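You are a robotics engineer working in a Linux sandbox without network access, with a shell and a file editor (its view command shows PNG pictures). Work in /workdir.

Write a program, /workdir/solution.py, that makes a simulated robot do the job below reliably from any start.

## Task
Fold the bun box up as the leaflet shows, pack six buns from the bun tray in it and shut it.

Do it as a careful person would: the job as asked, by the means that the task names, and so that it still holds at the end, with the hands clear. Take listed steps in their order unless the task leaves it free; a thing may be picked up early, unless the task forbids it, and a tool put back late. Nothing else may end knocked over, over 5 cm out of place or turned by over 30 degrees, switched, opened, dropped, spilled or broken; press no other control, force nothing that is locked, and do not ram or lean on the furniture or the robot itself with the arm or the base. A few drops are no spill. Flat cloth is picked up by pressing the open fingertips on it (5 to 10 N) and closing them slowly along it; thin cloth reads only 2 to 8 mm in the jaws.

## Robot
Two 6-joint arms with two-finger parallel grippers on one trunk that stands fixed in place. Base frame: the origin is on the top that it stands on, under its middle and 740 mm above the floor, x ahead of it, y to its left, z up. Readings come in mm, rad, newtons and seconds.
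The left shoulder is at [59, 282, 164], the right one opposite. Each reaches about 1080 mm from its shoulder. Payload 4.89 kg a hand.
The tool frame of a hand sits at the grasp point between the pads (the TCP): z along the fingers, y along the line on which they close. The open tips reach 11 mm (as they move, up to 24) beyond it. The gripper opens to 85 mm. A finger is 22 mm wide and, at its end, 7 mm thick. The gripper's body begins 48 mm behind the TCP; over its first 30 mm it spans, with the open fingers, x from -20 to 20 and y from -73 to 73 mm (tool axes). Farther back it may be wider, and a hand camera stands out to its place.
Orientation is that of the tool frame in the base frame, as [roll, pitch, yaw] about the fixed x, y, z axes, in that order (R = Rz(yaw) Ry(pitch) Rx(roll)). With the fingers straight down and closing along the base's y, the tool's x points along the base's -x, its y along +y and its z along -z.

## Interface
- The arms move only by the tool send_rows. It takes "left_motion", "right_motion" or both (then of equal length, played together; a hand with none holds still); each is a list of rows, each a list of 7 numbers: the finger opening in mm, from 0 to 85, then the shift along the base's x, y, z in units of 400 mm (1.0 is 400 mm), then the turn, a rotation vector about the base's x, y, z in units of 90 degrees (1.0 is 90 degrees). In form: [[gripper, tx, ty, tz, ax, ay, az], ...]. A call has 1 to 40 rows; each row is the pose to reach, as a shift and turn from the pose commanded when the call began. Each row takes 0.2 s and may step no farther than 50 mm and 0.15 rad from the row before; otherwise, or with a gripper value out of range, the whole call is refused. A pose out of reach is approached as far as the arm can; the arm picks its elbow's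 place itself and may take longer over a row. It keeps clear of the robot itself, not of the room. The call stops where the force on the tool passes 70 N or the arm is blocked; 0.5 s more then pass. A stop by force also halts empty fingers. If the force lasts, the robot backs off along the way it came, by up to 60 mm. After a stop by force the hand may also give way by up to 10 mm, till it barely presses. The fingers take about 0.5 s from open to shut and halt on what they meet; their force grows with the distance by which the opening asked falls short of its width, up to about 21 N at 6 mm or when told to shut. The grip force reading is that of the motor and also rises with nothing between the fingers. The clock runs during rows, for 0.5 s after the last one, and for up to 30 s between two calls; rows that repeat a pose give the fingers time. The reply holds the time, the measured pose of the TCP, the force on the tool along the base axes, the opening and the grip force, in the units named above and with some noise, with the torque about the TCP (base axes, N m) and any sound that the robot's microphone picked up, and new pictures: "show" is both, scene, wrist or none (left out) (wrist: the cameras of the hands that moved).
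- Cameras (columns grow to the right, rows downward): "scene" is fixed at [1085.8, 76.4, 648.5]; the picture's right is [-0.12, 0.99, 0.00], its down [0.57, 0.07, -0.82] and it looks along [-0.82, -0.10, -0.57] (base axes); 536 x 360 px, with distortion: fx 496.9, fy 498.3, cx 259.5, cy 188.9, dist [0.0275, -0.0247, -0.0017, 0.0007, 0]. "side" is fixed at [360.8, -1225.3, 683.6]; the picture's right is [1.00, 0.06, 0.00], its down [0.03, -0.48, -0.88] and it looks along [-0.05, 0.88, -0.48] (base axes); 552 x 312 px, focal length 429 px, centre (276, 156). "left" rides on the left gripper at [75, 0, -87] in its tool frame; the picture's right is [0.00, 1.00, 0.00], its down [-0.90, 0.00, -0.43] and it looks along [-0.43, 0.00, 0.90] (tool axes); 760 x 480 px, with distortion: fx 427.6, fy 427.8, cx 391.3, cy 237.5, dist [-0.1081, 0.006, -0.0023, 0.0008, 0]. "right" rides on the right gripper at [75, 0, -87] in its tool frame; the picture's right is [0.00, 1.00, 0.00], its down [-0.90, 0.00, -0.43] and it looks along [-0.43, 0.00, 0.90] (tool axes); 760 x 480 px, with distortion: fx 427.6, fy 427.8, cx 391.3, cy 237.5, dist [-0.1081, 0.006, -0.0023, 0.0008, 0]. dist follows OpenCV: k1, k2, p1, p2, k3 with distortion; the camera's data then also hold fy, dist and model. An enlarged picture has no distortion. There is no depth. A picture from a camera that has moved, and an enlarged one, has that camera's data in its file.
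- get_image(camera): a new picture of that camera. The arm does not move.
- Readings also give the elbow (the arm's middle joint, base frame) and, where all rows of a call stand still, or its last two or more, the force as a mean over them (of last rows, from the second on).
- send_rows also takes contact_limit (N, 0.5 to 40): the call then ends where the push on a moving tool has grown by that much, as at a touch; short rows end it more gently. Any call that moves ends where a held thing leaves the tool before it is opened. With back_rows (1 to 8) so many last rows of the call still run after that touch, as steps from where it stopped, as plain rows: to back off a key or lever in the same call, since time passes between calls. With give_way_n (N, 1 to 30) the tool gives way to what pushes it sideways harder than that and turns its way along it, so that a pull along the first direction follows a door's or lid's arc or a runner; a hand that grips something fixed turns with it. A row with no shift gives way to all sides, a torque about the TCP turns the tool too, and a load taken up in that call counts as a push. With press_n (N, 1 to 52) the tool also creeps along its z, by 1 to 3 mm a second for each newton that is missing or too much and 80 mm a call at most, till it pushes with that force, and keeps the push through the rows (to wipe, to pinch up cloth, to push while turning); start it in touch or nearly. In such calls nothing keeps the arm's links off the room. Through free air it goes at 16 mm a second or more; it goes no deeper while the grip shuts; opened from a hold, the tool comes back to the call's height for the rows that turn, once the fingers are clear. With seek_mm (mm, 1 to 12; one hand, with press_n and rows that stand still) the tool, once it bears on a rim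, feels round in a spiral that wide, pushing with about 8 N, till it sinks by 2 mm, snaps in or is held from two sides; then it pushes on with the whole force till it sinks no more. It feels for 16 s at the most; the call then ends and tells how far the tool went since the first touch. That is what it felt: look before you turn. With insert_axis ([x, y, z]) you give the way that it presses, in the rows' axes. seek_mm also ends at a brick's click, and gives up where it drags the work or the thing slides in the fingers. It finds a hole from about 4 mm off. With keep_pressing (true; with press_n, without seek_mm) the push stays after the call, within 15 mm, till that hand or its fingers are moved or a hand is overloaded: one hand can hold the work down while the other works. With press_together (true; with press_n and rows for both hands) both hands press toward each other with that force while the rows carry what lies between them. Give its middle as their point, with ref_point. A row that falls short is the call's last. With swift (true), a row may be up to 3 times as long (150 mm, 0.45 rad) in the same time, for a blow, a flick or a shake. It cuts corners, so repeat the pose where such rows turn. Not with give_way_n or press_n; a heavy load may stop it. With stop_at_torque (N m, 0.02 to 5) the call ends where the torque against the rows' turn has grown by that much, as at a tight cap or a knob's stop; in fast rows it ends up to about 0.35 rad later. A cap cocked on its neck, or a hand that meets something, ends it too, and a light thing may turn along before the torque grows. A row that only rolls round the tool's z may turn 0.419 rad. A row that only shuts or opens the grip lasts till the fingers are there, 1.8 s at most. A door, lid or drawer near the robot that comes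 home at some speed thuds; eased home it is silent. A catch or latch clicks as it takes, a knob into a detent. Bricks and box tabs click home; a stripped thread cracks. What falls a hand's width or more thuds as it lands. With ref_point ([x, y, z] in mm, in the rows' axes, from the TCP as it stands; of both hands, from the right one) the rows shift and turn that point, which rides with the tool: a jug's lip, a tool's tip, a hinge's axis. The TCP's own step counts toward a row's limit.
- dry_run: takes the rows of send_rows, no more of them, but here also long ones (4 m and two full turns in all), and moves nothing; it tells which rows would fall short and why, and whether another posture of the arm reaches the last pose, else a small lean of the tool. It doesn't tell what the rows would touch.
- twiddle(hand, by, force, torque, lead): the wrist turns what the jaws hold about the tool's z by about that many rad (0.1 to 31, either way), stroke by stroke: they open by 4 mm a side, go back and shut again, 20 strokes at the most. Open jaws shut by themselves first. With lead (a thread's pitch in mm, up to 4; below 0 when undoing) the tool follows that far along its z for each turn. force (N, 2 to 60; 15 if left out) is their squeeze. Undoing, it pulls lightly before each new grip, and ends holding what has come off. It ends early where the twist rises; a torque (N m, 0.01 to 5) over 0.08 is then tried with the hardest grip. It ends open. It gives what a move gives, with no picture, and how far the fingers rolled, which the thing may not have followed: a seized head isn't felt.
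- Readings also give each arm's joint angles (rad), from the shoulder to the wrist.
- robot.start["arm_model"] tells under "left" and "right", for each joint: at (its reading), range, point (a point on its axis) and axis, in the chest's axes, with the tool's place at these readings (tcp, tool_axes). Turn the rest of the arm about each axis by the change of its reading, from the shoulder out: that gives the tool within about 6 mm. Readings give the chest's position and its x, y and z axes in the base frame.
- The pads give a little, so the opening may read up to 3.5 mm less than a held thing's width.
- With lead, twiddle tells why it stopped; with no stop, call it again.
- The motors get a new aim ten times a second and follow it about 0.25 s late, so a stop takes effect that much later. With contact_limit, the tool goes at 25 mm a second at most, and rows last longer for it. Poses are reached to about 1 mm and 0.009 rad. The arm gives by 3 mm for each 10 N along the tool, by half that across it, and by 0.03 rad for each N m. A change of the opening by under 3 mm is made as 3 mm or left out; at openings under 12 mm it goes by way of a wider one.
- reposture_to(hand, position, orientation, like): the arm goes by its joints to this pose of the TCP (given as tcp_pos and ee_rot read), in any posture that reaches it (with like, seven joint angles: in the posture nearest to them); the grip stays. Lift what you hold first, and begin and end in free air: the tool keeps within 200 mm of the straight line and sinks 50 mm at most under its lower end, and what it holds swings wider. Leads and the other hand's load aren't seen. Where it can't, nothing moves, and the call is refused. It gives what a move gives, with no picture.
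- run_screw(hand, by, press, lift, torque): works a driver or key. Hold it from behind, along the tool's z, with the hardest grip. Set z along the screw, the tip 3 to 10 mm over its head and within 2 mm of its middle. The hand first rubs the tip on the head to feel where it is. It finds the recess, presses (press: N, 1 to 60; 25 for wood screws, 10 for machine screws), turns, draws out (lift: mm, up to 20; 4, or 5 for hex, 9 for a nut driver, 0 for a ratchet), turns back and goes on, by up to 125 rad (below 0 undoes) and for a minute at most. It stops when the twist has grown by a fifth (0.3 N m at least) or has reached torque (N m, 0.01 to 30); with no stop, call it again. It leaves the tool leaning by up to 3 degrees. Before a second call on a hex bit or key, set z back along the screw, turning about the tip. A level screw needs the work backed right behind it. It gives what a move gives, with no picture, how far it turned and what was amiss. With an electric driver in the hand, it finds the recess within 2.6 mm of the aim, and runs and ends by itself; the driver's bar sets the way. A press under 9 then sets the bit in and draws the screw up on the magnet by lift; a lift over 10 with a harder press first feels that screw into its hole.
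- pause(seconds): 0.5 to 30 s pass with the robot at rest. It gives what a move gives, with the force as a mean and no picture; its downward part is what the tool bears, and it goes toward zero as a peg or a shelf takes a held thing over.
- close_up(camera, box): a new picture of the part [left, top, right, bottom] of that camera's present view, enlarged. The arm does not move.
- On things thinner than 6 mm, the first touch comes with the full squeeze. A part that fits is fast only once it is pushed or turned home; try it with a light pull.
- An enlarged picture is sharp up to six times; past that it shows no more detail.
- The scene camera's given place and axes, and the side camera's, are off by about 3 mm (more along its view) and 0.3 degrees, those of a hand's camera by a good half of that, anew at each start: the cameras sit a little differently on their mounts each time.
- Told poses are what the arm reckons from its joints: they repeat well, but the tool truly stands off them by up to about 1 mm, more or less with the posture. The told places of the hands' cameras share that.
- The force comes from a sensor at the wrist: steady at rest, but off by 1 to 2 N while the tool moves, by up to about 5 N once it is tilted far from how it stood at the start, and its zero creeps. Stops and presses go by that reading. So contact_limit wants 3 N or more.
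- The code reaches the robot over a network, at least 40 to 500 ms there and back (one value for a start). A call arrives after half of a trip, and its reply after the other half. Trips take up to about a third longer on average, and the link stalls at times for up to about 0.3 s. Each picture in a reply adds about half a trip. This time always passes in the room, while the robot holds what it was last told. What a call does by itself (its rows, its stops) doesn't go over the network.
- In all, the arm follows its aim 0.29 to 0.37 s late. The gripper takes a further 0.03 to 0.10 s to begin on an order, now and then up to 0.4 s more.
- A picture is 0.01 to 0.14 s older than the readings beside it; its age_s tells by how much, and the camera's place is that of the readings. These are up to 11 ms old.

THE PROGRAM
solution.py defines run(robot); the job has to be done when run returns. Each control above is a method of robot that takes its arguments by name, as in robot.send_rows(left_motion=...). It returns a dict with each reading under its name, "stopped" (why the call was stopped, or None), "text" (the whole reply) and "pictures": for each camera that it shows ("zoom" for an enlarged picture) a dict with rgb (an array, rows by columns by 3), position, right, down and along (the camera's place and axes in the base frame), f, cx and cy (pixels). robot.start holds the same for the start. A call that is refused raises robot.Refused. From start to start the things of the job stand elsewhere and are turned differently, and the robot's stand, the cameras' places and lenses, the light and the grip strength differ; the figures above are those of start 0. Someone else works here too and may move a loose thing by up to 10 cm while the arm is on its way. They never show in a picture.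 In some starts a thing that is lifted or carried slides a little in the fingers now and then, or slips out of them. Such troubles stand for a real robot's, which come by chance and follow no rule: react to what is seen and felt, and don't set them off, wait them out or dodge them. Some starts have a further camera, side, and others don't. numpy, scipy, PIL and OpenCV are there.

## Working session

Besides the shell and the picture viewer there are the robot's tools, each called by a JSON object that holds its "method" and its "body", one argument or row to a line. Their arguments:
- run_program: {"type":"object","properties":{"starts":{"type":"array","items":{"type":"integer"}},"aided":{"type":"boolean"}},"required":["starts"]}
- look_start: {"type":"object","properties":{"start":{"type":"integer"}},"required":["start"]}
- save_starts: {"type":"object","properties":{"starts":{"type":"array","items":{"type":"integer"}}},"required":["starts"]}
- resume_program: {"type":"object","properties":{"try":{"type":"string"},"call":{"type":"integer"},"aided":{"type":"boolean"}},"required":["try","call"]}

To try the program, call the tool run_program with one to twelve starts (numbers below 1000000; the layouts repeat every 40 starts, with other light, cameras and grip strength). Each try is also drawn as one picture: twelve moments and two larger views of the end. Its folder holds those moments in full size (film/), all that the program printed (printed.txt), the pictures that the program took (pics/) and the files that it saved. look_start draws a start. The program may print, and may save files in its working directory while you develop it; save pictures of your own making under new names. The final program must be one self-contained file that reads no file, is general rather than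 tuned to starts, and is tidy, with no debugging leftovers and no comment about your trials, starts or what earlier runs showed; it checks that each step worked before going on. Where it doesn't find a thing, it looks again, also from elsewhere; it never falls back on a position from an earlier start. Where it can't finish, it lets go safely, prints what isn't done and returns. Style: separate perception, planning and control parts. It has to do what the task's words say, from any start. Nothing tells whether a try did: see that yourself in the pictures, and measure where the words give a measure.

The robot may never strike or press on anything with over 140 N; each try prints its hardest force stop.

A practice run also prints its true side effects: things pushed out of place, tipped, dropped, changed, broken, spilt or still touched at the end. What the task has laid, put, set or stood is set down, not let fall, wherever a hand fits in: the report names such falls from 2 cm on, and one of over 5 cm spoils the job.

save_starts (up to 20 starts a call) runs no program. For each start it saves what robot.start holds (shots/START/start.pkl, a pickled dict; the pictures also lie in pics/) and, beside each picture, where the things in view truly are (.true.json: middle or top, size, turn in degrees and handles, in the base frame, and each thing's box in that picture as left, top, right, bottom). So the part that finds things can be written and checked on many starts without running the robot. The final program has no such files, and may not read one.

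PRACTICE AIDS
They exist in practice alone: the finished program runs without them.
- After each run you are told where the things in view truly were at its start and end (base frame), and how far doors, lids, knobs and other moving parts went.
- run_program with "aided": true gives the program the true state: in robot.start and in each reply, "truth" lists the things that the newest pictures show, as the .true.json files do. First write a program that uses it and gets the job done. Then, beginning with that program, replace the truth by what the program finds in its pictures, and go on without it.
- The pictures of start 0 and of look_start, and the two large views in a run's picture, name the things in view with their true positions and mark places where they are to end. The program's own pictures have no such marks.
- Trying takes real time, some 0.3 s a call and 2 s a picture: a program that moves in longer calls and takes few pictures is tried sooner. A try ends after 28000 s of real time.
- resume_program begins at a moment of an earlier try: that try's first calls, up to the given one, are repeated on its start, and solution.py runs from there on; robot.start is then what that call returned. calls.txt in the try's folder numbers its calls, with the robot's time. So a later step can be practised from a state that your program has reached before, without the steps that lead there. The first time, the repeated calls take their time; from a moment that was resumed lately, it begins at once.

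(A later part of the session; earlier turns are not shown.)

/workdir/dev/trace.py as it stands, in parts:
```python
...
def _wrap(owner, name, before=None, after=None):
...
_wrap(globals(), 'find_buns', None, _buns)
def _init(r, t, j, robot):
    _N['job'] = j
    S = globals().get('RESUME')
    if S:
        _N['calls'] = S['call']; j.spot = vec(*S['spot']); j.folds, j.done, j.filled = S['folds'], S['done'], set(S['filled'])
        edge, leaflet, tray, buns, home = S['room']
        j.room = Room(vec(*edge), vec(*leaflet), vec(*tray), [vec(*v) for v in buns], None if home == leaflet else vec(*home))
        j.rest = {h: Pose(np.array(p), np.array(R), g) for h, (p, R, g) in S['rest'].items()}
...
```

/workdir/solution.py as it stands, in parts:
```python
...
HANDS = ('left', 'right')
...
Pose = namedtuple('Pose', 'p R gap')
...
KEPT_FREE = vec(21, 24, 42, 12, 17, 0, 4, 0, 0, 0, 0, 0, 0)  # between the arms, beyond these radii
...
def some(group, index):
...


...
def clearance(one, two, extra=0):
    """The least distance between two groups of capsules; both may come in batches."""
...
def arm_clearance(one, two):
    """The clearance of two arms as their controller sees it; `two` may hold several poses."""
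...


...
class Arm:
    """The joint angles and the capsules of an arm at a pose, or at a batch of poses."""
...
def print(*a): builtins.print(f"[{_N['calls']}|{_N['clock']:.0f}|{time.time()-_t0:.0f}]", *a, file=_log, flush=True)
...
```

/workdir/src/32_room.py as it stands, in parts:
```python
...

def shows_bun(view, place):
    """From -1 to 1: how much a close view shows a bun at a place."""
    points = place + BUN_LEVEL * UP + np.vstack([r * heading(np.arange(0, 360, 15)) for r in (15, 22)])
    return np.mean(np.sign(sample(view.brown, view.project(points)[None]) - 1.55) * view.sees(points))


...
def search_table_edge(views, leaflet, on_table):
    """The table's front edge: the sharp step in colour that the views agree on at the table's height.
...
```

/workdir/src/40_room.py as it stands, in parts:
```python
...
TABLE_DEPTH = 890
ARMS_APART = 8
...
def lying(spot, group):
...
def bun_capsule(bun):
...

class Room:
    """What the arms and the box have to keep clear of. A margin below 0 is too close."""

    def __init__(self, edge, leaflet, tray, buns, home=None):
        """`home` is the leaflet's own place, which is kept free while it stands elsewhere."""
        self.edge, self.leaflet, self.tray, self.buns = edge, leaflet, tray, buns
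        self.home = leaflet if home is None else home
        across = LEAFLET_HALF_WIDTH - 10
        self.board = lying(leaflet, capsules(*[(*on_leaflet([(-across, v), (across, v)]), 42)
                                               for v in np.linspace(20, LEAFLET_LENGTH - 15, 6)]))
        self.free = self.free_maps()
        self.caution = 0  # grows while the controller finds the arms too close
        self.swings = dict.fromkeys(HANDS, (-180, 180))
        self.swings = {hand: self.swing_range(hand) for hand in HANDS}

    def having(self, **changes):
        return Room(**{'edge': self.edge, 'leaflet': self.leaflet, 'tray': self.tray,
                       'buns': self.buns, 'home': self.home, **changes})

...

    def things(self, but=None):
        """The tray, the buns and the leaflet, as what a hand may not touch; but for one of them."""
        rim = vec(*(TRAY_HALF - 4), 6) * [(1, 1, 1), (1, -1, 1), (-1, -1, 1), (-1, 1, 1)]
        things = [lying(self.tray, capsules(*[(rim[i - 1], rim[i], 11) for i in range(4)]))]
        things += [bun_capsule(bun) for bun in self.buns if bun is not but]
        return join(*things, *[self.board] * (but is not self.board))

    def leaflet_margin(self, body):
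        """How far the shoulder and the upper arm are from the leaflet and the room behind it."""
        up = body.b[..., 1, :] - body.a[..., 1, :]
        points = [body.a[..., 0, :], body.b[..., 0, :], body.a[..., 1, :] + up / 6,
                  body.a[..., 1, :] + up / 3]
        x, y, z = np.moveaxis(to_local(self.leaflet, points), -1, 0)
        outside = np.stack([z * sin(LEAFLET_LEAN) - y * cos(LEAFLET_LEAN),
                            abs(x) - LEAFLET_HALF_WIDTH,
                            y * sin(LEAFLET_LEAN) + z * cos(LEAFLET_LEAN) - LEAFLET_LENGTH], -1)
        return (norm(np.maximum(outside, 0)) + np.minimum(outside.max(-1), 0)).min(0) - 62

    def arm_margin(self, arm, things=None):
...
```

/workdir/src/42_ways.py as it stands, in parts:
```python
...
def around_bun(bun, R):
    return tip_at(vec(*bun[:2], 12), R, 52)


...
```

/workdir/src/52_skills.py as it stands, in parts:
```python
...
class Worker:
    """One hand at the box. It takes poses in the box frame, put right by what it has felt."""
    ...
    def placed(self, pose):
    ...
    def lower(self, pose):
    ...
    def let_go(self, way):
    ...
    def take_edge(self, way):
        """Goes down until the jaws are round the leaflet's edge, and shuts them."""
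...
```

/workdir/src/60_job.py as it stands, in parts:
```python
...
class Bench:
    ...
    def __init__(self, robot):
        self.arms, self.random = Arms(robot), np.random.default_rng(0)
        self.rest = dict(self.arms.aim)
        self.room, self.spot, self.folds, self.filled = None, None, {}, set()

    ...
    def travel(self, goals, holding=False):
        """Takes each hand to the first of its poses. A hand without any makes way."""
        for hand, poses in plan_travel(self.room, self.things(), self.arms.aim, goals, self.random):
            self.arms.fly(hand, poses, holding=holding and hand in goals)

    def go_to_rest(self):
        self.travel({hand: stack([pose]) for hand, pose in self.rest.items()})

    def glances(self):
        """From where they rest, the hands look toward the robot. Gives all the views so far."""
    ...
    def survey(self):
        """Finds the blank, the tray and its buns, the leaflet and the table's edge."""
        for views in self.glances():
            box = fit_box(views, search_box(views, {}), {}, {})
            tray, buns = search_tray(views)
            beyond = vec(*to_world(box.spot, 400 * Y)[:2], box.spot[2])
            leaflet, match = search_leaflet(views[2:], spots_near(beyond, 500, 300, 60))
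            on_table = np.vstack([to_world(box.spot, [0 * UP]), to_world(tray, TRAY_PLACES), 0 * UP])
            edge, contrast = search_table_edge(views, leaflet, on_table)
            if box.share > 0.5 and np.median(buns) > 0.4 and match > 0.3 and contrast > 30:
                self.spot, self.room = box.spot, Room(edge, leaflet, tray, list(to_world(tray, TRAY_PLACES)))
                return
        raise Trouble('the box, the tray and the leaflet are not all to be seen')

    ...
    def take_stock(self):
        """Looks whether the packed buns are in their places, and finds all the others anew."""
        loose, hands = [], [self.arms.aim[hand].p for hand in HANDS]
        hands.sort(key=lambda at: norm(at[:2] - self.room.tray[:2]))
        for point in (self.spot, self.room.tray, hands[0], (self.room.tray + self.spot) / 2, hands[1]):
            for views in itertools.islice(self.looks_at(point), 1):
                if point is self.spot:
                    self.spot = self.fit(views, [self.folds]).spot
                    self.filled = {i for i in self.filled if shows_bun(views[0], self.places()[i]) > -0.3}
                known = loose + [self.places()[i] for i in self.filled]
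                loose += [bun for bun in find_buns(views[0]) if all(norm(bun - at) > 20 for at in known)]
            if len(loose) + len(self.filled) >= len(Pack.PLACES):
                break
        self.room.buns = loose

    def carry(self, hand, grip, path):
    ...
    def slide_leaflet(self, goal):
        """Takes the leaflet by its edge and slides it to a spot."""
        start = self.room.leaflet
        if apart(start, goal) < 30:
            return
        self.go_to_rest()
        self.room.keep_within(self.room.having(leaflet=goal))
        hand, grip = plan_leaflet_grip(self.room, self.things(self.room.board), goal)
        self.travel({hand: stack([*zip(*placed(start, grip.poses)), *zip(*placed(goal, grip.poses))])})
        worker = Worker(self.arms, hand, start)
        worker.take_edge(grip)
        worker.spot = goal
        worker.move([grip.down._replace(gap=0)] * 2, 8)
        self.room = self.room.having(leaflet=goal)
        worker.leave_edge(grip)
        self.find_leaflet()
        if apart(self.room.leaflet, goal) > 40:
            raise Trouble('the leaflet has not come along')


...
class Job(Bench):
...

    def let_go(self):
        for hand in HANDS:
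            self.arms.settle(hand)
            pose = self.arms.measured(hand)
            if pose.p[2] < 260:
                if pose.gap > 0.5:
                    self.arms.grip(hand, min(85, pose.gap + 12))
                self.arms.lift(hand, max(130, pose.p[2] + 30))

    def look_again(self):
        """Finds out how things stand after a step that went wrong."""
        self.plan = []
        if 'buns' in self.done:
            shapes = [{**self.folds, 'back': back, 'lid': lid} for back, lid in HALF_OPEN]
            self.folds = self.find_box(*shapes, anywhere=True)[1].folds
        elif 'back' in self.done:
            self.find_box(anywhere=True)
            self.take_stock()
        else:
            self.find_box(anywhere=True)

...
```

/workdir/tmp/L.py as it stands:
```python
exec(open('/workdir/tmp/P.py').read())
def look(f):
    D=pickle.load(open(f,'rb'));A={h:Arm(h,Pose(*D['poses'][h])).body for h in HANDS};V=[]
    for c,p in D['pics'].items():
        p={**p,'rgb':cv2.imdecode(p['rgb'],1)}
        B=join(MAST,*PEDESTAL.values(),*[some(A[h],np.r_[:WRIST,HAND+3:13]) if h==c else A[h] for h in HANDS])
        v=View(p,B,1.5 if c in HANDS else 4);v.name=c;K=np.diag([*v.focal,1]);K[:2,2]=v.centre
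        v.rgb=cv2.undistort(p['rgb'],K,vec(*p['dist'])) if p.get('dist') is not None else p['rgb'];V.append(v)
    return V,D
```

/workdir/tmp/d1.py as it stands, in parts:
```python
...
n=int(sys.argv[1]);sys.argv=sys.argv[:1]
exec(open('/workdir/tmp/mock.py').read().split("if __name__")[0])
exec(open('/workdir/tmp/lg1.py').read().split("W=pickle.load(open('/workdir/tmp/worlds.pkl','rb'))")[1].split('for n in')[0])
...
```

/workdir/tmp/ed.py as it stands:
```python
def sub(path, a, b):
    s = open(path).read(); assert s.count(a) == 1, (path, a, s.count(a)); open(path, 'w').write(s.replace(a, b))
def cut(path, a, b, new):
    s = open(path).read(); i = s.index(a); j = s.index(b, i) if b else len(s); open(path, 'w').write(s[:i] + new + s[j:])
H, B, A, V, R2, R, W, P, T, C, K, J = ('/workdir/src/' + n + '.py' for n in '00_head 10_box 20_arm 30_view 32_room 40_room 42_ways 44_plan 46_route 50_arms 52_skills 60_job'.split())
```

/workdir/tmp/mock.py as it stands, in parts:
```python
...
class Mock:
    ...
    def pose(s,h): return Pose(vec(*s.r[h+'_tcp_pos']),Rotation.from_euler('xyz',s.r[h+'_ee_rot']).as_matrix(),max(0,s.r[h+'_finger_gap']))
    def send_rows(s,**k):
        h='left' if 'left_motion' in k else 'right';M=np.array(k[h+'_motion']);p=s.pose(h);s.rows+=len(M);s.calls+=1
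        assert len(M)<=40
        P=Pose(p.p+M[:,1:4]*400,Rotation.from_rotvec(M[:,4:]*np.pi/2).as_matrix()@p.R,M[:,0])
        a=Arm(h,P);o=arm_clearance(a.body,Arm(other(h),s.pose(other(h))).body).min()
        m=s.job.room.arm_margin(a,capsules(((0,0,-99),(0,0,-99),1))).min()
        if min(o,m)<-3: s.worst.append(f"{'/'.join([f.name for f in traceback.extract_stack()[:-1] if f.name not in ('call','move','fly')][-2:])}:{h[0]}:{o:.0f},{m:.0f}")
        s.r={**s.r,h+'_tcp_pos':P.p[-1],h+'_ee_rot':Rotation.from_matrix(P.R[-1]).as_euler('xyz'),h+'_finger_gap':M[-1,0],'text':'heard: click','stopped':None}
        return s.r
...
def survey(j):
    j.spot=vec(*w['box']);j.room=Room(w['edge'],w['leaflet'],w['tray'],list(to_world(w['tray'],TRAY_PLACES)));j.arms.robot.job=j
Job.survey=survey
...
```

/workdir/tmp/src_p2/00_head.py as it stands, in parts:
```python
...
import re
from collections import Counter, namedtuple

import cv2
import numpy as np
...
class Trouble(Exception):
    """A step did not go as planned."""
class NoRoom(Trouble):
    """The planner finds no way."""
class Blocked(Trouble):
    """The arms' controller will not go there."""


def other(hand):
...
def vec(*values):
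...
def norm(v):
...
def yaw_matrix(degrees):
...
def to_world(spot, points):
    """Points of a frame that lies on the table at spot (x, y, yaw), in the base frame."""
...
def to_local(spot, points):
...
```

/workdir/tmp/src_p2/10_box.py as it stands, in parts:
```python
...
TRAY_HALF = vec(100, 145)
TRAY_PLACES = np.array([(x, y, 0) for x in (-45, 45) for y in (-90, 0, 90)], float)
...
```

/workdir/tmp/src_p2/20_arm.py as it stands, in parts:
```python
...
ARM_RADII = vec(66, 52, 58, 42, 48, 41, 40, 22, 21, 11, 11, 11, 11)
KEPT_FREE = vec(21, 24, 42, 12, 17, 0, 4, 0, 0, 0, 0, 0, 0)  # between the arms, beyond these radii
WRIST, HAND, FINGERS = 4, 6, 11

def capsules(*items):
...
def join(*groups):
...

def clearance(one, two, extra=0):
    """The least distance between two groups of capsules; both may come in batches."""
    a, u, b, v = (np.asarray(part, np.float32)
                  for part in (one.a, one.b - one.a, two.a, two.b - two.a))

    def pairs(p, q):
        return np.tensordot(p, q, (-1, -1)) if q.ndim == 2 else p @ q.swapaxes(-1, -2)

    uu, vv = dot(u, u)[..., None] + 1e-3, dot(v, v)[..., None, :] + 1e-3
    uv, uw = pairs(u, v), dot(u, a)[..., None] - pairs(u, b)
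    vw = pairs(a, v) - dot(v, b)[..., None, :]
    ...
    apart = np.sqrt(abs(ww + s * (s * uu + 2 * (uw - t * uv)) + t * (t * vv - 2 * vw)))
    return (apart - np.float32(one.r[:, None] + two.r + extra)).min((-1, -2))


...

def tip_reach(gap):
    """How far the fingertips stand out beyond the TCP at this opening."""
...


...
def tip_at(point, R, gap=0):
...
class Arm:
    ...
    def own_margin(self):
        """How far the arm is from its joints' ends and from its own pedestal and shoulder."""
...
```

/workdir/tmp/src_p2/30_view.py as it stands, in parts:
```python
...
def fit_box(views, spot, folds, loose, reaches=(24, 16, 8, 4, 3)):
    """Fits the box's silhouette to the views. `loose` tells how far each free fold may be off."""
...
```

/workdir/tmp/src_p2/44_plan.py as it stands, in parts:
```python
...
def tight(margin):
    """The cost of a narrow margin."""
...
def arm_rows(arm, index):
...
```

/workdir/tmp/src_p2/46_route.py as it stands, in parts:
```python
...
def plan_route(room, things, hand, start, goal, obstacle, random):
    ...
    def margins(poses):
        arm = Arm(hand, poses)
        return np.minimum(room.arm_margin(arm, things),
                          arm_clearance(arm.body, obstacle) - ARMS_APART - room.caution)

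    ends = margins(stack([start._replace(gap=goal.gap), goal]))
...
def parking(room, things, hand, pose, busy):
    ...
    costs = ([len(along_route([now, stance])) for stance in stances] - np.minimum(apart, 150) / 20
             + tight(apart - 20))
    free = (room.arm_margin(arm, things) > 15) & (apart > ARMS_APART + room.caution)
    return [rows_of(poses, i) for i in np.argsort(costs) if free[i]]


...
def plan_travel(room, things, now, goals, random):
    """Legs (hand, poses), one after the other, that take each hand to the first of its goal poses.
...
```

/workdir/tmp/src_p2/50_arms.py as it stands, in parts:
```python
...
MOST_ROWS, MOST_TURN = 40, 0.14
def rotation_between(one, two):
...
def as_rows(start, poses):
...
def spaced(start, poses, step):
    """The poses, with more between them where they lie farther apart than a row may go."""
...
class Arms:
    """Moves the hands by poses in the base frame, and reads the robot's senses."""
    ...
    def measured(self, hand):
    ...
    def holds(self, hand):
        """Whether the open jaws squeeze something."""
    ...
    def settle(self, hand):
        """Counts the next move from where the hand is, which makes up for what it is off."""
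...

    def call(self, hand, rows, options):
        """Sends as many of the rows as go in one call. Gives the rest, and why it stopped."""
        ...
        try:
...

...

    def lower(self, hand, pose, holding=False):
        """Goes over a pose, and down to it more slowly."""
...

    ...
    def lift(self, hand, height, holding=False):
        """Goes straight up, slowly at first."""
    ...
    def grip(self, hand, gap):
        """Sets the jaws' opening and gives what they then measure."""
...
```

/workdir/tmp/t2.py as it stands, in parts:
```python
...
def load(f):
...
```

```bash
cd /workdir && cat > tmp/r1.py <<'E'
exec(open('/workdir/tmp/L.py').read())
import re
N='sh ua el fa w1 w2 body palm cam k1 k2 f1 f2'.split()
def pairs(one,two):
    return np.array([[clearance(some(one,[i]),some(two,[j])) for j in range(13)] for i in range(13)])
for s in (200,207,212,220,221):
    d=f'/workdir/runs/055_start{s}'
    calls=[int(re.match(r'\[(\d+)',l)[1]) for l in open(d+'/log.txt') if 'meet the other' in l]
    for f in sorted(glob.glob(d+'/look*.pkl')):
        D=pickle.load(open(f,'rb'))
        if D['call']>calls[0]:
            P={h:Pose(*D['poses'][h]) for h in HANDS};A={h:Arm(h,P[h]) for h in HANDS}
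            M=pairs(A['left'].body,A['right'].body)-KEPT_FREE[:,None]-KEPT_FREE
            o=np.argsort(M.ravel())[:5]
            print(s,calls[:3],D['call'],arm_clearance(A['left'].body,A['right'].body),[(N[i//13],N[i%13],round(M.ravel()[i])) for i in o]);break
    else: print(s,'no look')
E
python3 tmp/r1.py; sed -n 1,60p tmp/c6.py; head -c 1500 runs/046_start2/solution.py | tail -c 200; grep -n "cal.pkl" -B30 runs/046_start2/solution.py | tail -45
```

```text
200 [35] 39 18.526093 [('k2', 'sh', 19), ('k2', 'ua', 22), ('f2', 'sh', 34), ('palm', 'ua', 35), ('f1', 'sh', 37)]
207 no look
212 [36] 40 14.079666 [('body', 'k1', 14), ('w2', 'k1', 23), ('body', 'palm', 35), ('w2', 'palm', 44), ('body', 'f1', 54)]
220 no look
221 no look
from c2 import *
from scipy.optimize import least_squares
def frames(hand,pose):
    z=pose.R[...,2];wrist,sw,ahead,n,f=wrist_axes(hand,pose.p,z);b=Arm(hand,pose).body
    base,elbow,first,centre=SHOULDER[hand],b.a[3],b.b[3],b.b[5]
    u,v=unit(elbow-base),unit(first-elbow);s=SIDE[hand]
    return np.array([[base,n,UP,ahead],[base,n,u,s*np.cross(n,u)],[elbow,n,v,s*np.cross(n,v)],[first,n,f,s*np.cross(n,f)],[centre,f,z,s*np.cross(f,z)],[pose.p,z,pose.R[:,0],pose.R[:,1]]])
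B=[];F=[]
for d,k,w,sh in S:
    h=other(d['s']);P=Pose(*d['P']);st=frames(d['s'],Pose(*d['static']))
    at=lambda i:frames(h,Pose(P.p[0]+(P.p[1]-P.p[0])*i,P.R[0],P.gap[0]))
    if 'other' in w: B.append((at(k-15-min(sh/4,1)),st))
    elif k==99: F+=[(at(23),st)]
B,F=np.array(B),np.array(F)
def dist(D,links,x):
    v=x.reshape(-1,5);fr=D[:,:,links]
    A=fr[...,0,:]+v[:,0,None]*fr[...,1,:]+v[:,1,None]*fr[...,2,:];E=fr[...,0,:]+v[:,2,None]*fr[...,1,:]+v[:,3,None]*fr[...,2,:]
    a,u,b,w2=A[:,0,:,None],(E-A)[:,0,:,None],A[:,1,None],(E-A)[:,1,None];w=a-b
    uu,vv,uv,uw,vw=dot(u,u)+1e-6,dot(w2,w2)+1e-6,dot(u,w2),dot(u,w),dot(w2,w)
    s=np.clip((uv*vw-vv*uw)/(1.000001*uu*vv-uv*uv),0,1);t=np.clip((uv*s+vw)/vv,0,1);s=np.clip((uv*t-uw)/uu,0,1)
    return norm(w+s[...,None]*u-t[...,None]*w2)-v[:,4,None]-v[:,4]
M={'chain':dict(sh=(0,0,0,138,0,70),ua=(1,138,0,7,425,75),fa=(2,7,0,7,392,55),w1=(3,0,0,133,0,50),w2=(4,-100,0,0,0,42),w3=(5,-242,0,-142,0,42),h=(5,-142,0,-60,0,45)),
 'geoms':dict(sh=(0,38,0,150,0,85),ua=(1,138,0,138,425,75),el=(2,20,0,145,0,95),fa=(2,7,0,7,392,54),w1=(3,0,0,110,0,62),w2=(4,-122,0,0,0,41),w3=(5,-255,0,-135,0,44),h=(5,-100,0,-70,0,45))}
def fit(name,m):
    names=list(m);links=[v[0] for v in m.values()];X0=np.array([v[1:] for v in m.values()],float).ravel()
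    res=lambda x:np.r_[dist(B,links,x).min((1,2)),np.minimum(dist(F,links,x).min((1,2)),0),(x-X0)/40]
    x=X0
    for sc in(6,2): x=least_squares(res,x,loss='soft_l1',f_scale=sc,max_nfev=20).x
    print(name,{n:v for n,v in zip(names,x.reshape(-1,5))})
    G=dist(B,links,x);r=collections.defaultdict(list)
    for g in G: i,j=np.unravel_index(g.argmin(),g.shape);r[tuple(sorted((names[i],names[j])))].append(g.min())
    for k,v in sorted(r.items(),key=lambda x:-len(x[1]))[:14]: print('  ',k,len(v),np.percentile(v,[0,10,50,90,100]))
    print(np.percentile(G.min((1,2)),[0,1,10,50,90,99,100]),np.percentile(dist(F,links,x).min((1,2)),[0,1,5,10,50]))
    return x
if __name__=='__main__':
    n=list(M)[int(sys.argv[1])];fit(n,M[n])
degrees), 0 * np.asarray(degrees)], -1)


def yaw_matrix(degrees):
    x = heading(degrees)
    return np.stack([x, np.cross(UP, x), np.broadcast_to(UP, x.shape)], -1)


def to_world(spot, points):
  1863-        return tool_axes(leaning(heading(rnd.uniform(0,360)),rnd.choice([0,6,12,24,36])),heading(rnd.uniform(0,360)))
1864-    while time.time()-t0<420:
1865-        s=HANDS[rnd.integers(2)];d=other(s)
1866-        pose=Pose(vec(rnd.uniform(50,480),rnd.uniform(-330,330),rnd.uniform(75,130)),rand_R(),0)
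1867-        if room.arm_margin(Arm(s,pose),job.things())<15: continue
1868-        park=posed(d,vec(SIDE[d]*10,450,300,0,0,0),0)
1869-        try:
1870-            for h,ps in plan_travel(room,job.things(),A.aim,{s:stack([pose]),d:stack([park])},rnd): A.fly(h,ps)
1871-        except Trouble as e: print(e);continue
1872-        S=Arm(s,A.measured(s)).body;now=A.aim[d];n=0;st=stance_of(d,now)
1873-        obs=join(S,S,S,MAST,*PEDESTAL.values())
1874-        for _ in range(3000):
1875-            i=rnd.integers(len(obs.r));c=obs.a[i]+(obs.b[i]-obs.a[i])*rnd.random()
1876-            p=vec(*(c[:2]+rnd.uniform(-260,260,2)),rnd.choice([26,35,60,125,175,250]));R=rand_R();g=rnd.choice([0,0,0,85])
1877-            way=unit((c-p)*vec(1,1,0)+rnd.normal(0,50,3)*vec(1,1,.3))
1878-            P=Pose(p+np.arange(24)[:,None]*4*way,np.broadcast_to(R,(24,3,3)),g+np.zeros(24));B=Arm(d,P)
1879-            m=np.minimum.reduce([clearance(B.body,S),B.own_margin()+16,clearance(some(B.body,slice(2,None)),join(MAST,PEDESTAL[s]))])
1880-            if m[0]<42 or m[-1]>-12 or abs(B.roll).max()>160 or P.p[:,2].min()<15: continue
1881-            one=stance_of(d,rows_of(P,0));ok=None
1882-            for corners in ([st,one],[st,np.r_[one[:2],300,one[3:]],one],[st,np.r_[one[0],st[1:5],one[5]],one]):
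1883-                Q=posed(d,along_route(corners),g);C=Arm(d,Q)
1884-                if np.minimum.reduce([clearance(C.body,S),C.own_margin()+16,clearance(some(C.body,slice(2,None)),join(MAST,PEDESTAL[s]))]).min()>35: ok=Q;break
1885-            if ok is None: continue
1886-            idx=np.int_(np.linspace(0,len(ok.gap)-1,15))[1:]
1887-            rows=[rows_of(ok,k) for k in idx]+[rows_of(P,k) for k in range(24)]
1888-            M=[[float(x) for x in (r.gap,*(r.p-now.p)/400,*rotation_between(now,r)*2/np.pi)] for r in rows]
1889-            try: t=robot.dry_run(**{d+'_motion':M})['text']
1890-            except robot.Refused as e: t='REF '+str(e)
1891-            data.append(dict(s=s,static=tuple(A.measured(s)),joints=A.reply[s+'_joint angles'],P=tuple(P),text=t));n+=1
1892-            if n>=25: break
1893:        pickle.dump(data,open('cal.pkl','wb'))
```

```bash
cd /workdir && cp -r src tmp/src_bak_057 && grep -n "caution\|arm_clearance\|Blocked" src/*.py | cut -c1-170; python3 - <<'E'
import pickle
r=pickle.load(open('/workdir/shots/12/start.pkl','rb'))
for j in r['arm_model']['right']['joints'] if isinstance(r['arm_model']['right'],dict) and 'joints' in r['arm_model']['right'] else [r['arm_model']['right']]: print(j)
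E
./lg 055_start212 13 22; ./lg 055_start203 280 420 "PLAN|BUNS|Trying|Giving|TRAY" | head -30
```

```text
src/00_head.py:30:class Blocked(Trouble):
src/20_arm.py:55:def arm_clearance(one, two):
src/40_room.py:61:        self.caution = 0  # grows while the controller finds the arms too close
src/40_room.py:113:            arm.own_margin() - 6 - self.caution / 2, TABLE_DEPTH - 15 - depth.max(-1), height.min(-1),
src/44_plan.py:59:        apart = arm_clearance(arm_rows(worker, (o[left], i)), arm_rows(holder, (left, j)))
src/44_plan.py:60:        margin[left] = np.minimum(margin[left], apart - ARMS_APART - room.caution)
src/46_route.py:40:                          arm_clearance(arm.body, obstacle) - ARMS_APART - room.caution)
src/46_route.py:66:    apart = arm_clearance(arm.body, busy)
src/46_route.py:69:    free = (room.arm_margin(arm, things) > 15) & (apart > ARMS_APART + room.caution)
src/46_route.py:99:        clear = arm_clearance(Arm(idle, now[idle]).body, busy) > 30
src/50_arms.py:79:        raise (Blocked if stopped == 'out of reach' else Trouble)(f'the {hand} hand: {stopped}')
src/50_arms.py:86:            raise Blocked(f'the {hand} hand would not get through')
src/60_job.py:379:                self.room.caution += 8 * isinstance(trouble, Blocked)
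src/60_job.py:386:            self.room.caution = 0
{'at': [0.18291, 0.14015, 0.0, 1.56469, 1.70205, 1.5708, 0.18727], 'range': [[-2.96706, 2.96706], [-1.65806, 1.95477], [0.0, 0.0], [0.03491, 2.86234], [-1.15192, 4.76475], [-2.96706, 2.96706], [-3.05433, 3.05433]], 'point': [[60.0, -420.0, 0.0], [34.9, -284.3, 0.0], [34.9, -284.3, 0.0], [117.1, -402.3, 420.9], [499.1, -331.7, 368.5], [476.0, -206.8, 368.5], [574.0, -188.6, 268.2]], 'axis': [[0.0, 0.0, 1.0], [-0.1819, 0.9833, 0.0], [0.0, 0.0, 0.0], [-0.1819, 0.9833, 0.0], [0.1819, -0.9833, 0.0], [-0.9833, -0.1819, 0.0029], [-0.0028, -0.0005, -1.0]], 'slides': [False, False, False, False, False, False, False], 'tcp': [573.6, -188.7, 126.1], 'tool_axes': [[-1.0, 0.0043, 0.0028], [0.0043, 1.0, -0.0005], [-0.0028, -0.0005, -1.0]]}
13 travel r 13 [367.3 -298.2 335.9] F [0.0,-0.1,-0.3] g 85.3 0.0 
13 LGRIP right [-190.1 132.5 265.] [42.3 -12.6 -89.7] 55.25 [-191.3 126. 48.5] [-244.3 66.2 48.5]
14 travel r 34 [-198.4 273.4 349.4] F [0.8,-0.6,-0.7] g 66.0 0.0 
15 travel r 14 [-228.7 557. 350.2] F [1.2,0.2,-1.6] g 66.0 0.0 
16 take_edge r 18 [-229. 557.7 264.7] F [0.7,-0.2,-1.5] g 66.0 0.1 
17 grip r 3 [-228.7 557.1 266.3] F [1.3,0.6,2.8] g 11.9 42.6 
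18 slide_leaflet r 11 [-306.4 543.3 267.2] F [2.3,2.8,4.4] g 11.6 42.8 
19 grip r 3 [-306. 542.3 268.1] F [0.4,0.5,-2.0] g 65.6 0.0 right hand out of reach,approached as far as the arm can: row 1 (row 1: the arm cant take that pose from this posture; short by 0.0 mm and 0.052 rad)
19 Trying again: the right hand: out of reach.
20 travel l 3 [648.7 118.8 287.9] F [-0.1,0.5,0.7] g 85.3 0.1 
21 travel r 29 [-82.5 147.4 346.4] F [-0.1,-0.1,-0.1] g 85.3 0.0 
22 travel r 25 [365.7 -296.6 332.6] F [-0.3,-0.1,-0.2] g 85.3 0.0 
301 PLAN flap right cost 221 lean 0 (array([40. ,150. ,22.4]),36) [304.2 -160.6 -271.5]
336 PLAN back right cost 450 lean 22 (array([-55.1,-70.5,49.8]),25) [229.2 -135.6 -136.5]
355 PLAN bun right cost 59 lean 0 None [229.2 -135.6 -136.5]
358 BUNS 2 of 6 [([343.0,53.0],2.8),([455.0,103.0],6.7)]
358 Trying again: the bun has been moved.
369 BUNS 0 of 18 []
373 BUNS 6 of 18 [([461.0,109.0],3.0),([377.0,139.0],0.0),([427.0,23.0],1.4),([345.0,57.0],2.0),([411.0,225.0],2.8),([493.0,191.0],1.0)]
373 PLANNED 2 True cost 130 0s
373 PLAN bun right cost 64 lean 0 None [224.7 -136.9 -136.8]
375 BUNS 2 of 6 [([345.0,53.0],2.0),([457.0,105.0],4.1)]
387 PLAN bun right cost 64 lean 0 None [224.7 -136.9 -136.8]
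389 BUNS 2 of 6 [([427.0,21.0],1.4),([459.0,105.0],2.2)]
401 PLAN bun right cost 64 lean 0 None [224.7 -136.9 -136.8]
404 BUNS 2 of 6 [([375.0,141.0],2.8),([489.0,189.0],4.1)]
416 PLAN bun right cost 64 lean 0 None [224.7 -136.9 -136.8]
418 BUNS 2 of 6 [([491.0,187.0],3.6),([459.0,107.0],2.2)]
```

```bash
cd /workdir && ./sum 055; ./lg 055_start203 420 520 "PLAN|BUNS|Trying|Giving|TRAY|Not" | head -30
```

```text
== start200 [508|1310|2042] END LEAF@13 rwR [left hand: out of reach.]@35 rwL >l lwR rbeL >l rfeR >l lbeR >l lfeR frL rwiL flR >l lwiR >l baR@320 >l buLx6@352 >l liR@453 LEAF@485
== start202 [408|995|1611] END lwR rwL lfeL rbeL rfeL >l lbeR frL rwiL lwiR flR >l baR@251 buLx4@271 buRx2@329 >l liL@377
== start203 [538|997|1707] END >r lwR >r rwR >r lfeR >r lbeL >r rbeR rfeL >r frR rwiL >r lwiR >r flR >r baR@336 buR@355 [bun has been moved.]@358 buRx5@373 [no bun is within reach.]x6@444 [Giving up: no bun is within reach]@532
== start205 [129|225|574] END [no hand can take leaflet.]x7@13 [there is no room for next step.]x5@110 [Giving up: there is no room for next step]@127
== start207 [44|135|449] END LEAF@13 rwL [left hand: out of reach.]x6@37 [Giving up: left hand: out of reach]@43 [Not tidied up: left hand: out of reach.]@44
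== start210 [468|1311|1986] END rwL >r lwR >l lbeR rbeL >l rfeL >l lfeR >r frR flL >r lwiL rwiR >r baR@316 buLx6@336 liR@434
== start212 [528|1151|1952] END LEAF@13 [right hand: out of reach.]@19 rwL [right hand: out of reach.]@36 rwL >l lwR >l lbeR rfeL >l rbeL >l lfeR >l frR flL >r rwiR >r lwiL >l baL@350 buLx5@369 >l buR@456 liR@475 LEAF@506 [right hand: out of reach.]@512
== start220 [301|672|1614] END >l [box does not look as it should.]@16 rwL >l lwR >r rbeR >r lfeL >r rfeL >r lbeL >r frR >r flR >r lwiL [right hand: out of reach.]@294 [left hand: out of reach.]x5@295 [Giving up: left hand: out of reach]@300 [Not tidied up: left hand: out of reach.]@301
== start221 [20|53|356] END rwL [left hand: out of reach.]x6@13 [Giving up: left hand: out of reach]@19 [Not tidied up: left hand: out of reach.]@20
== start225 [29|10|519] END [there is no room for next step.]x6@11 [Giving up: there is no room for next step]@29 [Not tidied up: no way for arms.]@29
== start228 [102|270|661] END LEAF@13 [a finger met leaflet.]@19 LEAF@36 [right hand: out of reach.]@40 LEAF@58 [right hand: out of reach.]@62 LEAF@81 [right hand: out of reach.]@84 [no way for arms.]x3@84 [there is no room for next step.]x5@87 [Giving up: there is no room for next step]@102 [Not tidied up: no way for arms.]@102
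== start237 [21|54|419] END [Giving up: box, tray and leaflet are not all to be seen]@21
430 PLAN bun right cost 64 lean 0 None [224.7 -136.9 -136.8]
432 BUNS 2 of 6 [([409.0,225.0],2.0),([489.0,193.0],5.0)]
444 Trying again: no bun is within reach.
453 BUNS 5 of 18 [([165.0,-157.0],3.0),([249.0,-81.0],1.4),([241.0,-159.0],4.2),([203.0,-199.0],1.0),([283.0,-121.0],4.0)]
457 BUNS 1 of 18 [([495.0,191.0],2.2)]
457 Trying again: no bun is within reach.
468 BUNS 5 of 18 [([165.0,-159.0],1.0),([249.0,-81.0],1.4),([241.0,-159.0],4.2),([283.0,-121.0],4.0),([203.0,-199.0],1.0)]
472 BUNS 1 of 18 [([493.0,191.0],1.0)]
472 Trying again: no bun is within reach.
483 BUNS 5 of 18 [([165.0,-157.0],3.0),([249.0,-81.0],1.4),([241.0,-159.0],4.2),([201.0,-197.0],3.6),([283.0,-119.0],4.5)]
487 BUNS 1 of 18 [([493.0,191.0],1.0)]
487 Trying again: no bun is within reach.
498 BUNS 5 of 18 [([165.0,-157.0],3.0),([249.0,-81.0],1.4),([241.0,-159.0],4.2),([201.0,-197.0],3.6),([283.0,-119.0],4.5)]
502 BUNS 1 of 18 [([493.0,191.0],1.0)]
502 Trying again: no bun is within reach.
513 BUNS 5 of 18 [([165.0,-157.0],3.0),([249.0,-81.0],1.4),([241.0,-159.0],4.2),([201.0,-197.0],3.6),([283.0,-121.0],4.0)]
517 BUNS 1 of 18 [([493.0,191.0],1.0)]
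517 Trying again: no bun is within reach.
```

```bash
cd /workdir/tmp && python3 - <<'E'
from ed import *
sub(H,'''    """The arms' controller will not go there."""
''','''    """The arms' controller refuses a pose. `bodies` are the two arms as they would then stand."""

    def __init__(self, why, *bodies):
        super().__init__(why)
        self.bodies = bodies
''')
sub(A,'''def clearance(one, two, extra=0):
    """The least distance between two groups of capsules; both may come in batches."""
''','''def distances(one, two):
    """From each capsule of one group to each of another; both may come in batches."""
''')
cut(A,'''    return (apart - np.float32(one.r[:, None]''','def tip_reach','''    return apart - np.float32(one.r[:, None] + two.r)


def clearance(one, two):
    return distances(one, two).min((-1, -2))


''')
sub(A,'''KEPT_FREE = vec(21, 24, 42, 12, 17, 0, 4, 0, 0, 0, 0, 0, 0)  # between the arms, beyond these radii
''','''KEPT_FREE = vec(21, 24, 42, 12, 17, 0, 4, 0, 0, 0, 0, 0, 0)  # by the controller, between the arms
''')
sub(R,'''class Room:
''','''class Caution:
    """What an arm keeps free round the robot's body and the other arm; more after a refusal."""

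    def __init__(self):
        self.forget()

    def forget(self):
        extra = KEPT_FREE[:, None] + ARMS_APART / 2 + np.zeros(len(KEPT_FREE))
        extra[:HAND + 1, HAND + 1] += 16
        self.to_body, self.to_arm = 0, np.float32(extra + extra.T)

    def learn(self, blocked):
        if 'other arm' not in str(blocked):
            self.to_body += 8
            return
        margins = distances(*blocked.bodies) - self.to_arm
        margins[HAND + 1:, HAND + 1:] = np.inf
        more = np.where(margins < margins.min() + 10, np.maximum(margins, 0) + 14, 0)
        self.to_arm += np.maximum(more, more.T)

    def between(self, one, two):
        """The margin between two arms; `two` may hold several poses."""
        return (distances(one, two) - np.tile(self.to_arm, len(two.r) // len(ARM_RADII))).min((-1, -2))


class Room:
''')
sub(R,'''    def __init__(self, edge, leaflet, tray, buns, home=None):''','''    def __init__(self, edge, leaflet, tray, buns, caution, home=None):''')
sub(R,'''        self.home = leaflet if home is None else home
''','''        self.caution, self.home = caution, leaflet if home is None else home
''')
sub(R,'''        self.caution = 0  # grows while the controller finds the arms too close
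''','')
sub(R,'''                       'buns': self.buns, 'home': self.home, **changes})''','''                       'buns': self.buns, 'caution': self.caution, 'home': self.home, **changes})''')
cut(R,'''    def things(self, but=None):''','''    def leaflet_margin''','''    def things(self, but=None):
        """The tray, the buns and the leaflet, as what a hand may not touch; but for one of them.

        The fingers that take a bun stay above the tray's rim.
        """
        things = [bun_capsule(bun) for bun in self.buns if bun is not but]
        if but is None or but is self.board:
            rim = vec(*(TRAY_HALF - 4), 6) * [(1, 1, 1), (1, -1, 1), (-1, -1, 1), (-1, 1, 1)]
            things.append(lying(self.tray, capsules(*[(rim[i - 1], rim[i], 11) for i in range(4)])))
        return join(*things, *[self.board] * (but is not self.board))

''')
sub(R,'''            arm.own_margin() - 6 - self.caution / 2, TABLE_DEPTH - 15 - depth.max(-1), height.min(-1),
            self.leaflet_margin(body), clearance(some(body, slice(2, None)), fixed),
''','''            arm.own_margin() - 6 - self.caution.to_body / 2,
            clearance(some(body, slice(2, None)), fixed) - self.caution.to_body,
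            TABLE_DEPTH - 15 - depth.max(-1), height.min(-1), self.leaflet_margin(body),
''')
sub(P,'''        apart = arm_clearance(arm_rows(worker, (o[left], i)), arm_rows(holder, (left, j)))
        margin[left] = np.minimum(margin[left], apart - ARMS_APART - room.caution)
''','''        apart = room.caution.between(arm_rows(worker, (o[left], i)), arm_rows(holder, (left, j)))
        margin[left] = np.minimum(margin[left], apart)
''')
sub(T,'''        return np.minimum(room.arm_margin(arm, things),
                          arm_clearance(arm.body, obstacle) - ARMS_APART - room.caution)
''','''        return np.minimum(room.arm_margin(arm, things), room.caution.between(arm.body, obstacle))
''')
sub(T,'''    apart = arm_clearance(arm.body, busy)
''','''    apart = room.caution.between(arm.body, busy)
''')
sub(T,'''             + tight(apart - 20))
    free = (room.arm_margin(arm, things) > 15) & (apart > ARMS_APART + room.caution)
''','''             + tight(apart - 12))
    free = (room.arm_margin(arm, things) > 15) & (apart > 0)
''')
sub(T,'''arm_clearance(Arm(idle, now[idle]).body, busy) > 30''','''room.caution.between(Arm(idle, now[idle]).body, busy) > 22''')
sub(W,'''tip_at(vec(*bun[:2], 12), R, 52)''','''tip_at(vec(*bun[:2], 13.5), R, 52)''')

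cut(C,'''    def call(self, hand, rows, options):''','''    def lower(self, hand''','''    def check_reach(self, hand, rows, text):
        """Raises Blocked if the controller's reply tells of a row that falls short."""
        if short := re.search(r'(?:out of reach|fall short).*?\\(row (\\d+): ([^;)]*)', text):
            raise Blocked(f'{short[2]} ({hand} hand)', Arm(hand, rows[int(short[1]) - 1]).body,
                          Arm(other(hand), self.aim[other(hand)]).body)

    def ask(self, hand, rows):
        """Makes sure, without moving, that the controller takes the hand through the rows."""
        reply = self.robot.dry_run(**{f'{hand}_motion': as_rows(self.aim[hand], rows)})
        self.check_reach(hand, rows, reply['text'])

    def try_out(self, hand, poses):
        rows = spaced(self.aim[hand], poses, 20)
        self.ask(hand, [rows[int(i)] for i in np.linspace(0, len(rows) - 1, min(len(rows), MOST_ROWS))])

    def call(self, hand, rows, asking=False, **options):
        """Sends as many of the rows as go in one call. Gives the rest, and why it stopped."""
        aim = self.aim[hand]
        sent = list(itertools.takewhile(lambda row: norm(rotation_between(aim, row)) < 2.6,
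                                        rows[:MOST_ROWS]))
        try:
            if asking:
                self.ask(hand, sent)
            self.reply = self.robot.send_rows(**{f'{hand}_motion': as_rows(aim, sent)}, **options)
        except self.robot.Refused as refusal:
            raise Trouble(f'a move was refused: {refusal}') from refusal
        text, stopped = self.reply['text'], self.reply['stopped'] or ''
        self.heard += ' '.join(re.findall('heard:(.*)', text))
        row = re.search(r'row (\\d+)', stopped)
        done = int(row[1]) if row else len(sent)
        self.aim[hand] = rows[done - 1]
        short = 'out of reach' in text and norm(self.measured(hand).p - self.aim[hand].p) > 3
        if stopped or short or 'press_n' in options:
            self.settle(hand)
        if short:
            self.check_reach(hand, sent, text)
        return rows[done - bool(stopped):], stopped

    def move(self, hand, poses, step=45, holding=False, **options):
        """Moves through the poses. With a contact_limit, tells whether the hand met something."""
        for _ in range(12):
            poses, stopped = self.call(hand, spaced(self.aim[hand], poses, step), **options)
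            if 'as much as was asked' in stopped:
                return True
            if stopped and ('left the tool' not in stopped or holding and not self.holds(hand)):
                break
            if not poses:
                return False
        raise Trouble(f'the {hand} hand: {stopped}')

    def fly(self, hand, poses, step=45, holding=False, **options):
        """A move that ends in free air."""
        self.move(hand, poses, step, holding, **options)
        self.settle(hand)

''')
E
cd /workdir; grep -n "clearance(.*,.*,.*)" src/*.py | grep -v "some(\|Capsules" | head; grep -h -o "out of reach.*" runs/05*/log.txt | sed 's/[0-9.]\+/N/g' | sort | uniq -c | sort -rn | cut -c1-220| head
```

```text
src/30_view.py:54:        return cv2.resize(np.uint8(clearance(rays, self.blockers) > 4), self.brown.shape[::-1])
     54 out of reachN
     33 out of reach, approached as far as the arm can: row N (row N: the arm would meet the robot's body; short by N mm and N rad)
     26 out of reach, approached as far as the arm can: row N (row N: the arm would meet the other arm; short by N mm and N rad)
      5 out of reachN Not done: left wall, right wall, left front ear, left back ear, right front ear, right back ear, front, left wing, right wing, flap, back, buns, lidN
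      2 out of reach, approached as far as the arm can: row N (row N: the arm can't take that pose from this posture; short by N mm and N rad)
      1 out of reachN Not done: left wing, right wing, back, buns, lidN
```

```bash
cd /workdir/tmp && python3 - <<'E'
from ed import *
sub(J,'''        self.arms, self.random = Arms(robot), np.random.default_rng(0)
''','''        self.arms, self.caution, self.random = Arms(robot), Caution(), np.random.default_rng(0)
''')
cut(J,'''        for hand, poses in plan_travel(''','''    def go_to_rest''','''        for _ in range(6):
            try:
                for hand, poses in plan_travel(self.room, self.things(), self.arms.aim, goals, self.random):
                    self.arms.fly(hand, poses, holding=holding and hand in goals, asking=True)
                return
            except Blocked as blocked:
                self.caution.learn(blocked)
        raise NoRoom('the controller refuses every way')

''')
sub(J,'''        for views in self.glances():
            box = fit_box(''','''        for views, lead in zip(self.glances(), (30, 30, 5)):
            box = fit_box(''')
cut(J,'''            edge, contrast = search_table_edge''','''        raise Trouble('the box, the tray and''','''            edge, clear_by = search_table_edge(views, leaflet, on_table)
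            if box.share > 0.5 and np.median(buns) > 0.4 and match > 0.3 and clear_by > lead:
                self.spot = box.spot
                self.room = Room(edge, leaflet, tray, list(to_world(tray, TRAY_PLACES)), self.caution)
                return
''')
sub(J,'''        self.room.buns = loose
''','''        self.room = self.room.having(buns=loose, tray=follow_tray(self.room.tray, self.room.buns, loose))
''')
sub(J,'''        worker = Worker(self.arms, hand, start)
        worker.take_edge(grip)
''','''        self.arms.try_out(hand, [placed(start, grip.down), placed(goal, grip.down)])
        worker = Worker(self.arms, hand, start)
        worker.take_edge(grip)
''')
sub(J,'''                self.room.caution += 8 * isinstance(trouble, Blocked)
''','''                if isinstance(trouble, Blocked):
                    self.caution.learn(trouble)
''')
sub(J,'''            self.room.caution = 0
''','''            self.caution.forget()
''')
cut(J,'''    def let_go(self):
        for hand in HANDS:''','''    def look_again''','''    def let_go(self):
        """Opens the jaws a little and lifts the hands, the higher one first."""
        for hand in sorted(HANDS, key=lambda hand: -self.arms.aim[hand].p[2]):
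            self.arms.settle(hand)
            pose = self.arms.measured(hand)
            if pose.p[2] < 260:
                with suppress(Blocked):
                    if pose.gap > 0.5:
                        self.arms.grip(hand, min(85, pose.gap + 12))
                    if pose.p[2] < 120:
                        self.arms.lift(hand, 130)

''')
sub(H,'''from collections import Counter, namedtuple
''','''from collections import Counter, namedtuple
from contextlib import suppress
''')
sub(R2,'''def shows_bun(view, place):''','''def follow_tray(tray, before, now):
    """Where the tray stands now: it has been moved if its buns have moved as one."""
    if min(len(before), len(now)) < 2:
        return tray
    shifts = vec(5, 5, 3) * list(itertools.product(range(-22, 23), range(-22, 23), range(-8, 9)))
    spots = tray + shifts
    places = to_local(tray, before) @ yaw_matrix(spots[:, 2]).swapaxes(1, 2) + (spots * (1, 1, 0))[:, None]
    misses = np.minimum(norm(places[:, :, None] - np.array(now)).min(1), 15).sum(1)
    return spots[np.argmin(misses + 14 * shifts.any(1) + norm(shifts) / 20)]


def shows_bun(view, place):''')
sub('/workdir/dev/trace.py','''[vec(*v) for v in buns], None if''','''[vec(*v) for v in buns], j.caution, None if''')
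sub('/workdir/tmp/mock.py','''TRAY_PLACES)));j.arms''','''TRAY_PLACES)),j.caution);j.arms''')
sub('/workdir/tmp/mock.py','''o=arm_clearance(a.body,Arm(other(h),s.pose(other(h))).body).min()''','''o=Caution().between(a.body,Arm(other(h),s.pose(other(h))).body).min()+8''')
s=open('/workdir/dev/trace.py').read()
s=s.replace("def _init(r, t, j, robot):","""_REF = []
def _learn(c, b):
    print('LEARN', b)
    if b.bodies:
        m = distances(*b.bodies) - Caution().to_arm; i = np.unravel_index(m.argmin(), m.shape); print('   nearest', i, round(float(m.min())))
        _REF.append((str(b), [tuple(x) for x in b.bodies])); pickle.dump(_REF, open('refusals.pkl', 'wb'))
_wrap(Caution, 'learn', _learn)
def _init(r, t, j, robot):""")
open('/workdir/dev/trace.py','w').write(s)
E
cd /workdir; cat > tmp/k1.py <<'E'
exec(open('/workdir/tmp/L.py').read())
for f in ('055_start202','055_start200','055_start212','055_start210','057_start202','056_start202'):
    fs=sorted(glob.glob(f'/workdir/runs/{f}/look*.pkl'))
    for g in fs:
        D=pickle.load(open(g,'rb'))
        T={t['name']:t for t in D['truth']}
        lid=[(n[8:],round(t['now'])) for n,t in T.items() if 'now' in t and n.startswith('bun box') and any(w in n for w in('lid','back wall')) and 'wing' not in n]
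        if len(D['filled'])==6 and lid and lid[1][1]>20: print(f,g[-7:-4],list(D['pics']),lid,D['spot'],[np.round(to_local(D['spot'],p[0])) for p in D['poses'].values()])
E
python3 tmp/k1.py
```

```text
Traceback (most recent call last):
  File "/workdir/tmp/k1.py", line 8, in <module>
    if len(D['filled'])==6 and lid and lid[1][1]>20: print(f,g[-7:-4],list(D['pics']),lid,D['spot'],[np.round(to_local(D['spot'],p[0])) for p in D['poses'].values()])
                                       ~~~^^^
IndexError: list index out of range
```

```bash
cd /workdir; sed -i 's/and lid and lid\[1\]\[1\]>20/and len(lid)>1 and lid[1][1]>20/' tmp/k1.py; python3 tmp/k1.py; grep -h "look0\(4[67]\) fit" runs/055_start202/log.txt | cut -c1-330
```

```text
055_start202 047 ['left', 'right', 'scene'] [('lid flap', 62), ('lid', 55), ('back wall', 68)] [ 415.1 -114.2   81.9] [array([  0., -40., 176.]), array([ -0., 131., 150.])]
055_start200 062 ['left', 'right', 'scene'] [('lid flap', 64), ('lid', 54), ('back wall', 68)] [ 275.3 -164.5   63. ] [array([ 10., 130., 150.]), array([ -0., -40., 175.])]
055_start200 064 ['left', 'right'] [('lid flap', 64), ('lid', 45)] [ 287.2 -171.9   62.2] [array([427.,  81., 296.]), array([  35., -171.,  336.])]
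055_start200 065 ['left', 'right'] [('lid flap', 64), ('lid', 45)] [ 287.2 -171.9   62.2] [array([351., 146., 386.]), array([ 15., -75., 425.])]
055_start200 066 ['scene'] [('lid flap', 64), ('lid', 45)] [ 287.2 -171.9   62.2] [array([351., 146., 386.]), array([ 15., -75., 425.])]
055_start212 064 ['left', 'right', 'scene'] [('lid', 79), ('lid flap', 93), ('back wall', 86)] [ 266.1 -129.6  -76.8] [array([  0., 130., 150.]), array([  0., -41., 175.])]
055_start212 065 ['left', 'right'] [('back wall', 86), ('lid', 79)] [ 247.8 -134.9  -76.6] [array([-323.,  383.,  288.]), array([171., 301., 333.])]
055_start212 066 ['left', 'right'] [('lid', 79), ('back wall', 86), ('lid flap', 93)] [ 247.8 -134.9  -76.6] [array([-313.,  276.,  313.]), array([125., 207., 360.])]
055_start212 067 ['left', 'right'] [('lid', 79), ('lid flap', 93), ('back wall', 86)] [ 247.8 -134.9  -76.6] [array([-304.,  178.,  401.]), array([ 79., 119., 450.])]
055_start212 068 ['scene'] [('lid', 79), ('lid flap', 93), ('back wall', 86)] [ 247.8 -134.9  -76.6] [array([-304.,  178.,  401.]), array([ 79., 119., 450.])]
055_start210 055 ['left', 'right', 'scene'] [('lid', 94), ('back wall', 88), ('lid flap', 85)] [ 139.5 -160.5 -101.1] [array([  0., 131., 150.]), array([  1., -41., 175.])]
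057_start202 004 ['left', 'right', 'scene'] [('lid', 94), ('back wall', 88), ('lid flap', 86)] [ 414.7 -116.5   81.7] [array([ -0., -38., 175.]), array([  0., 128., 150.])]
```

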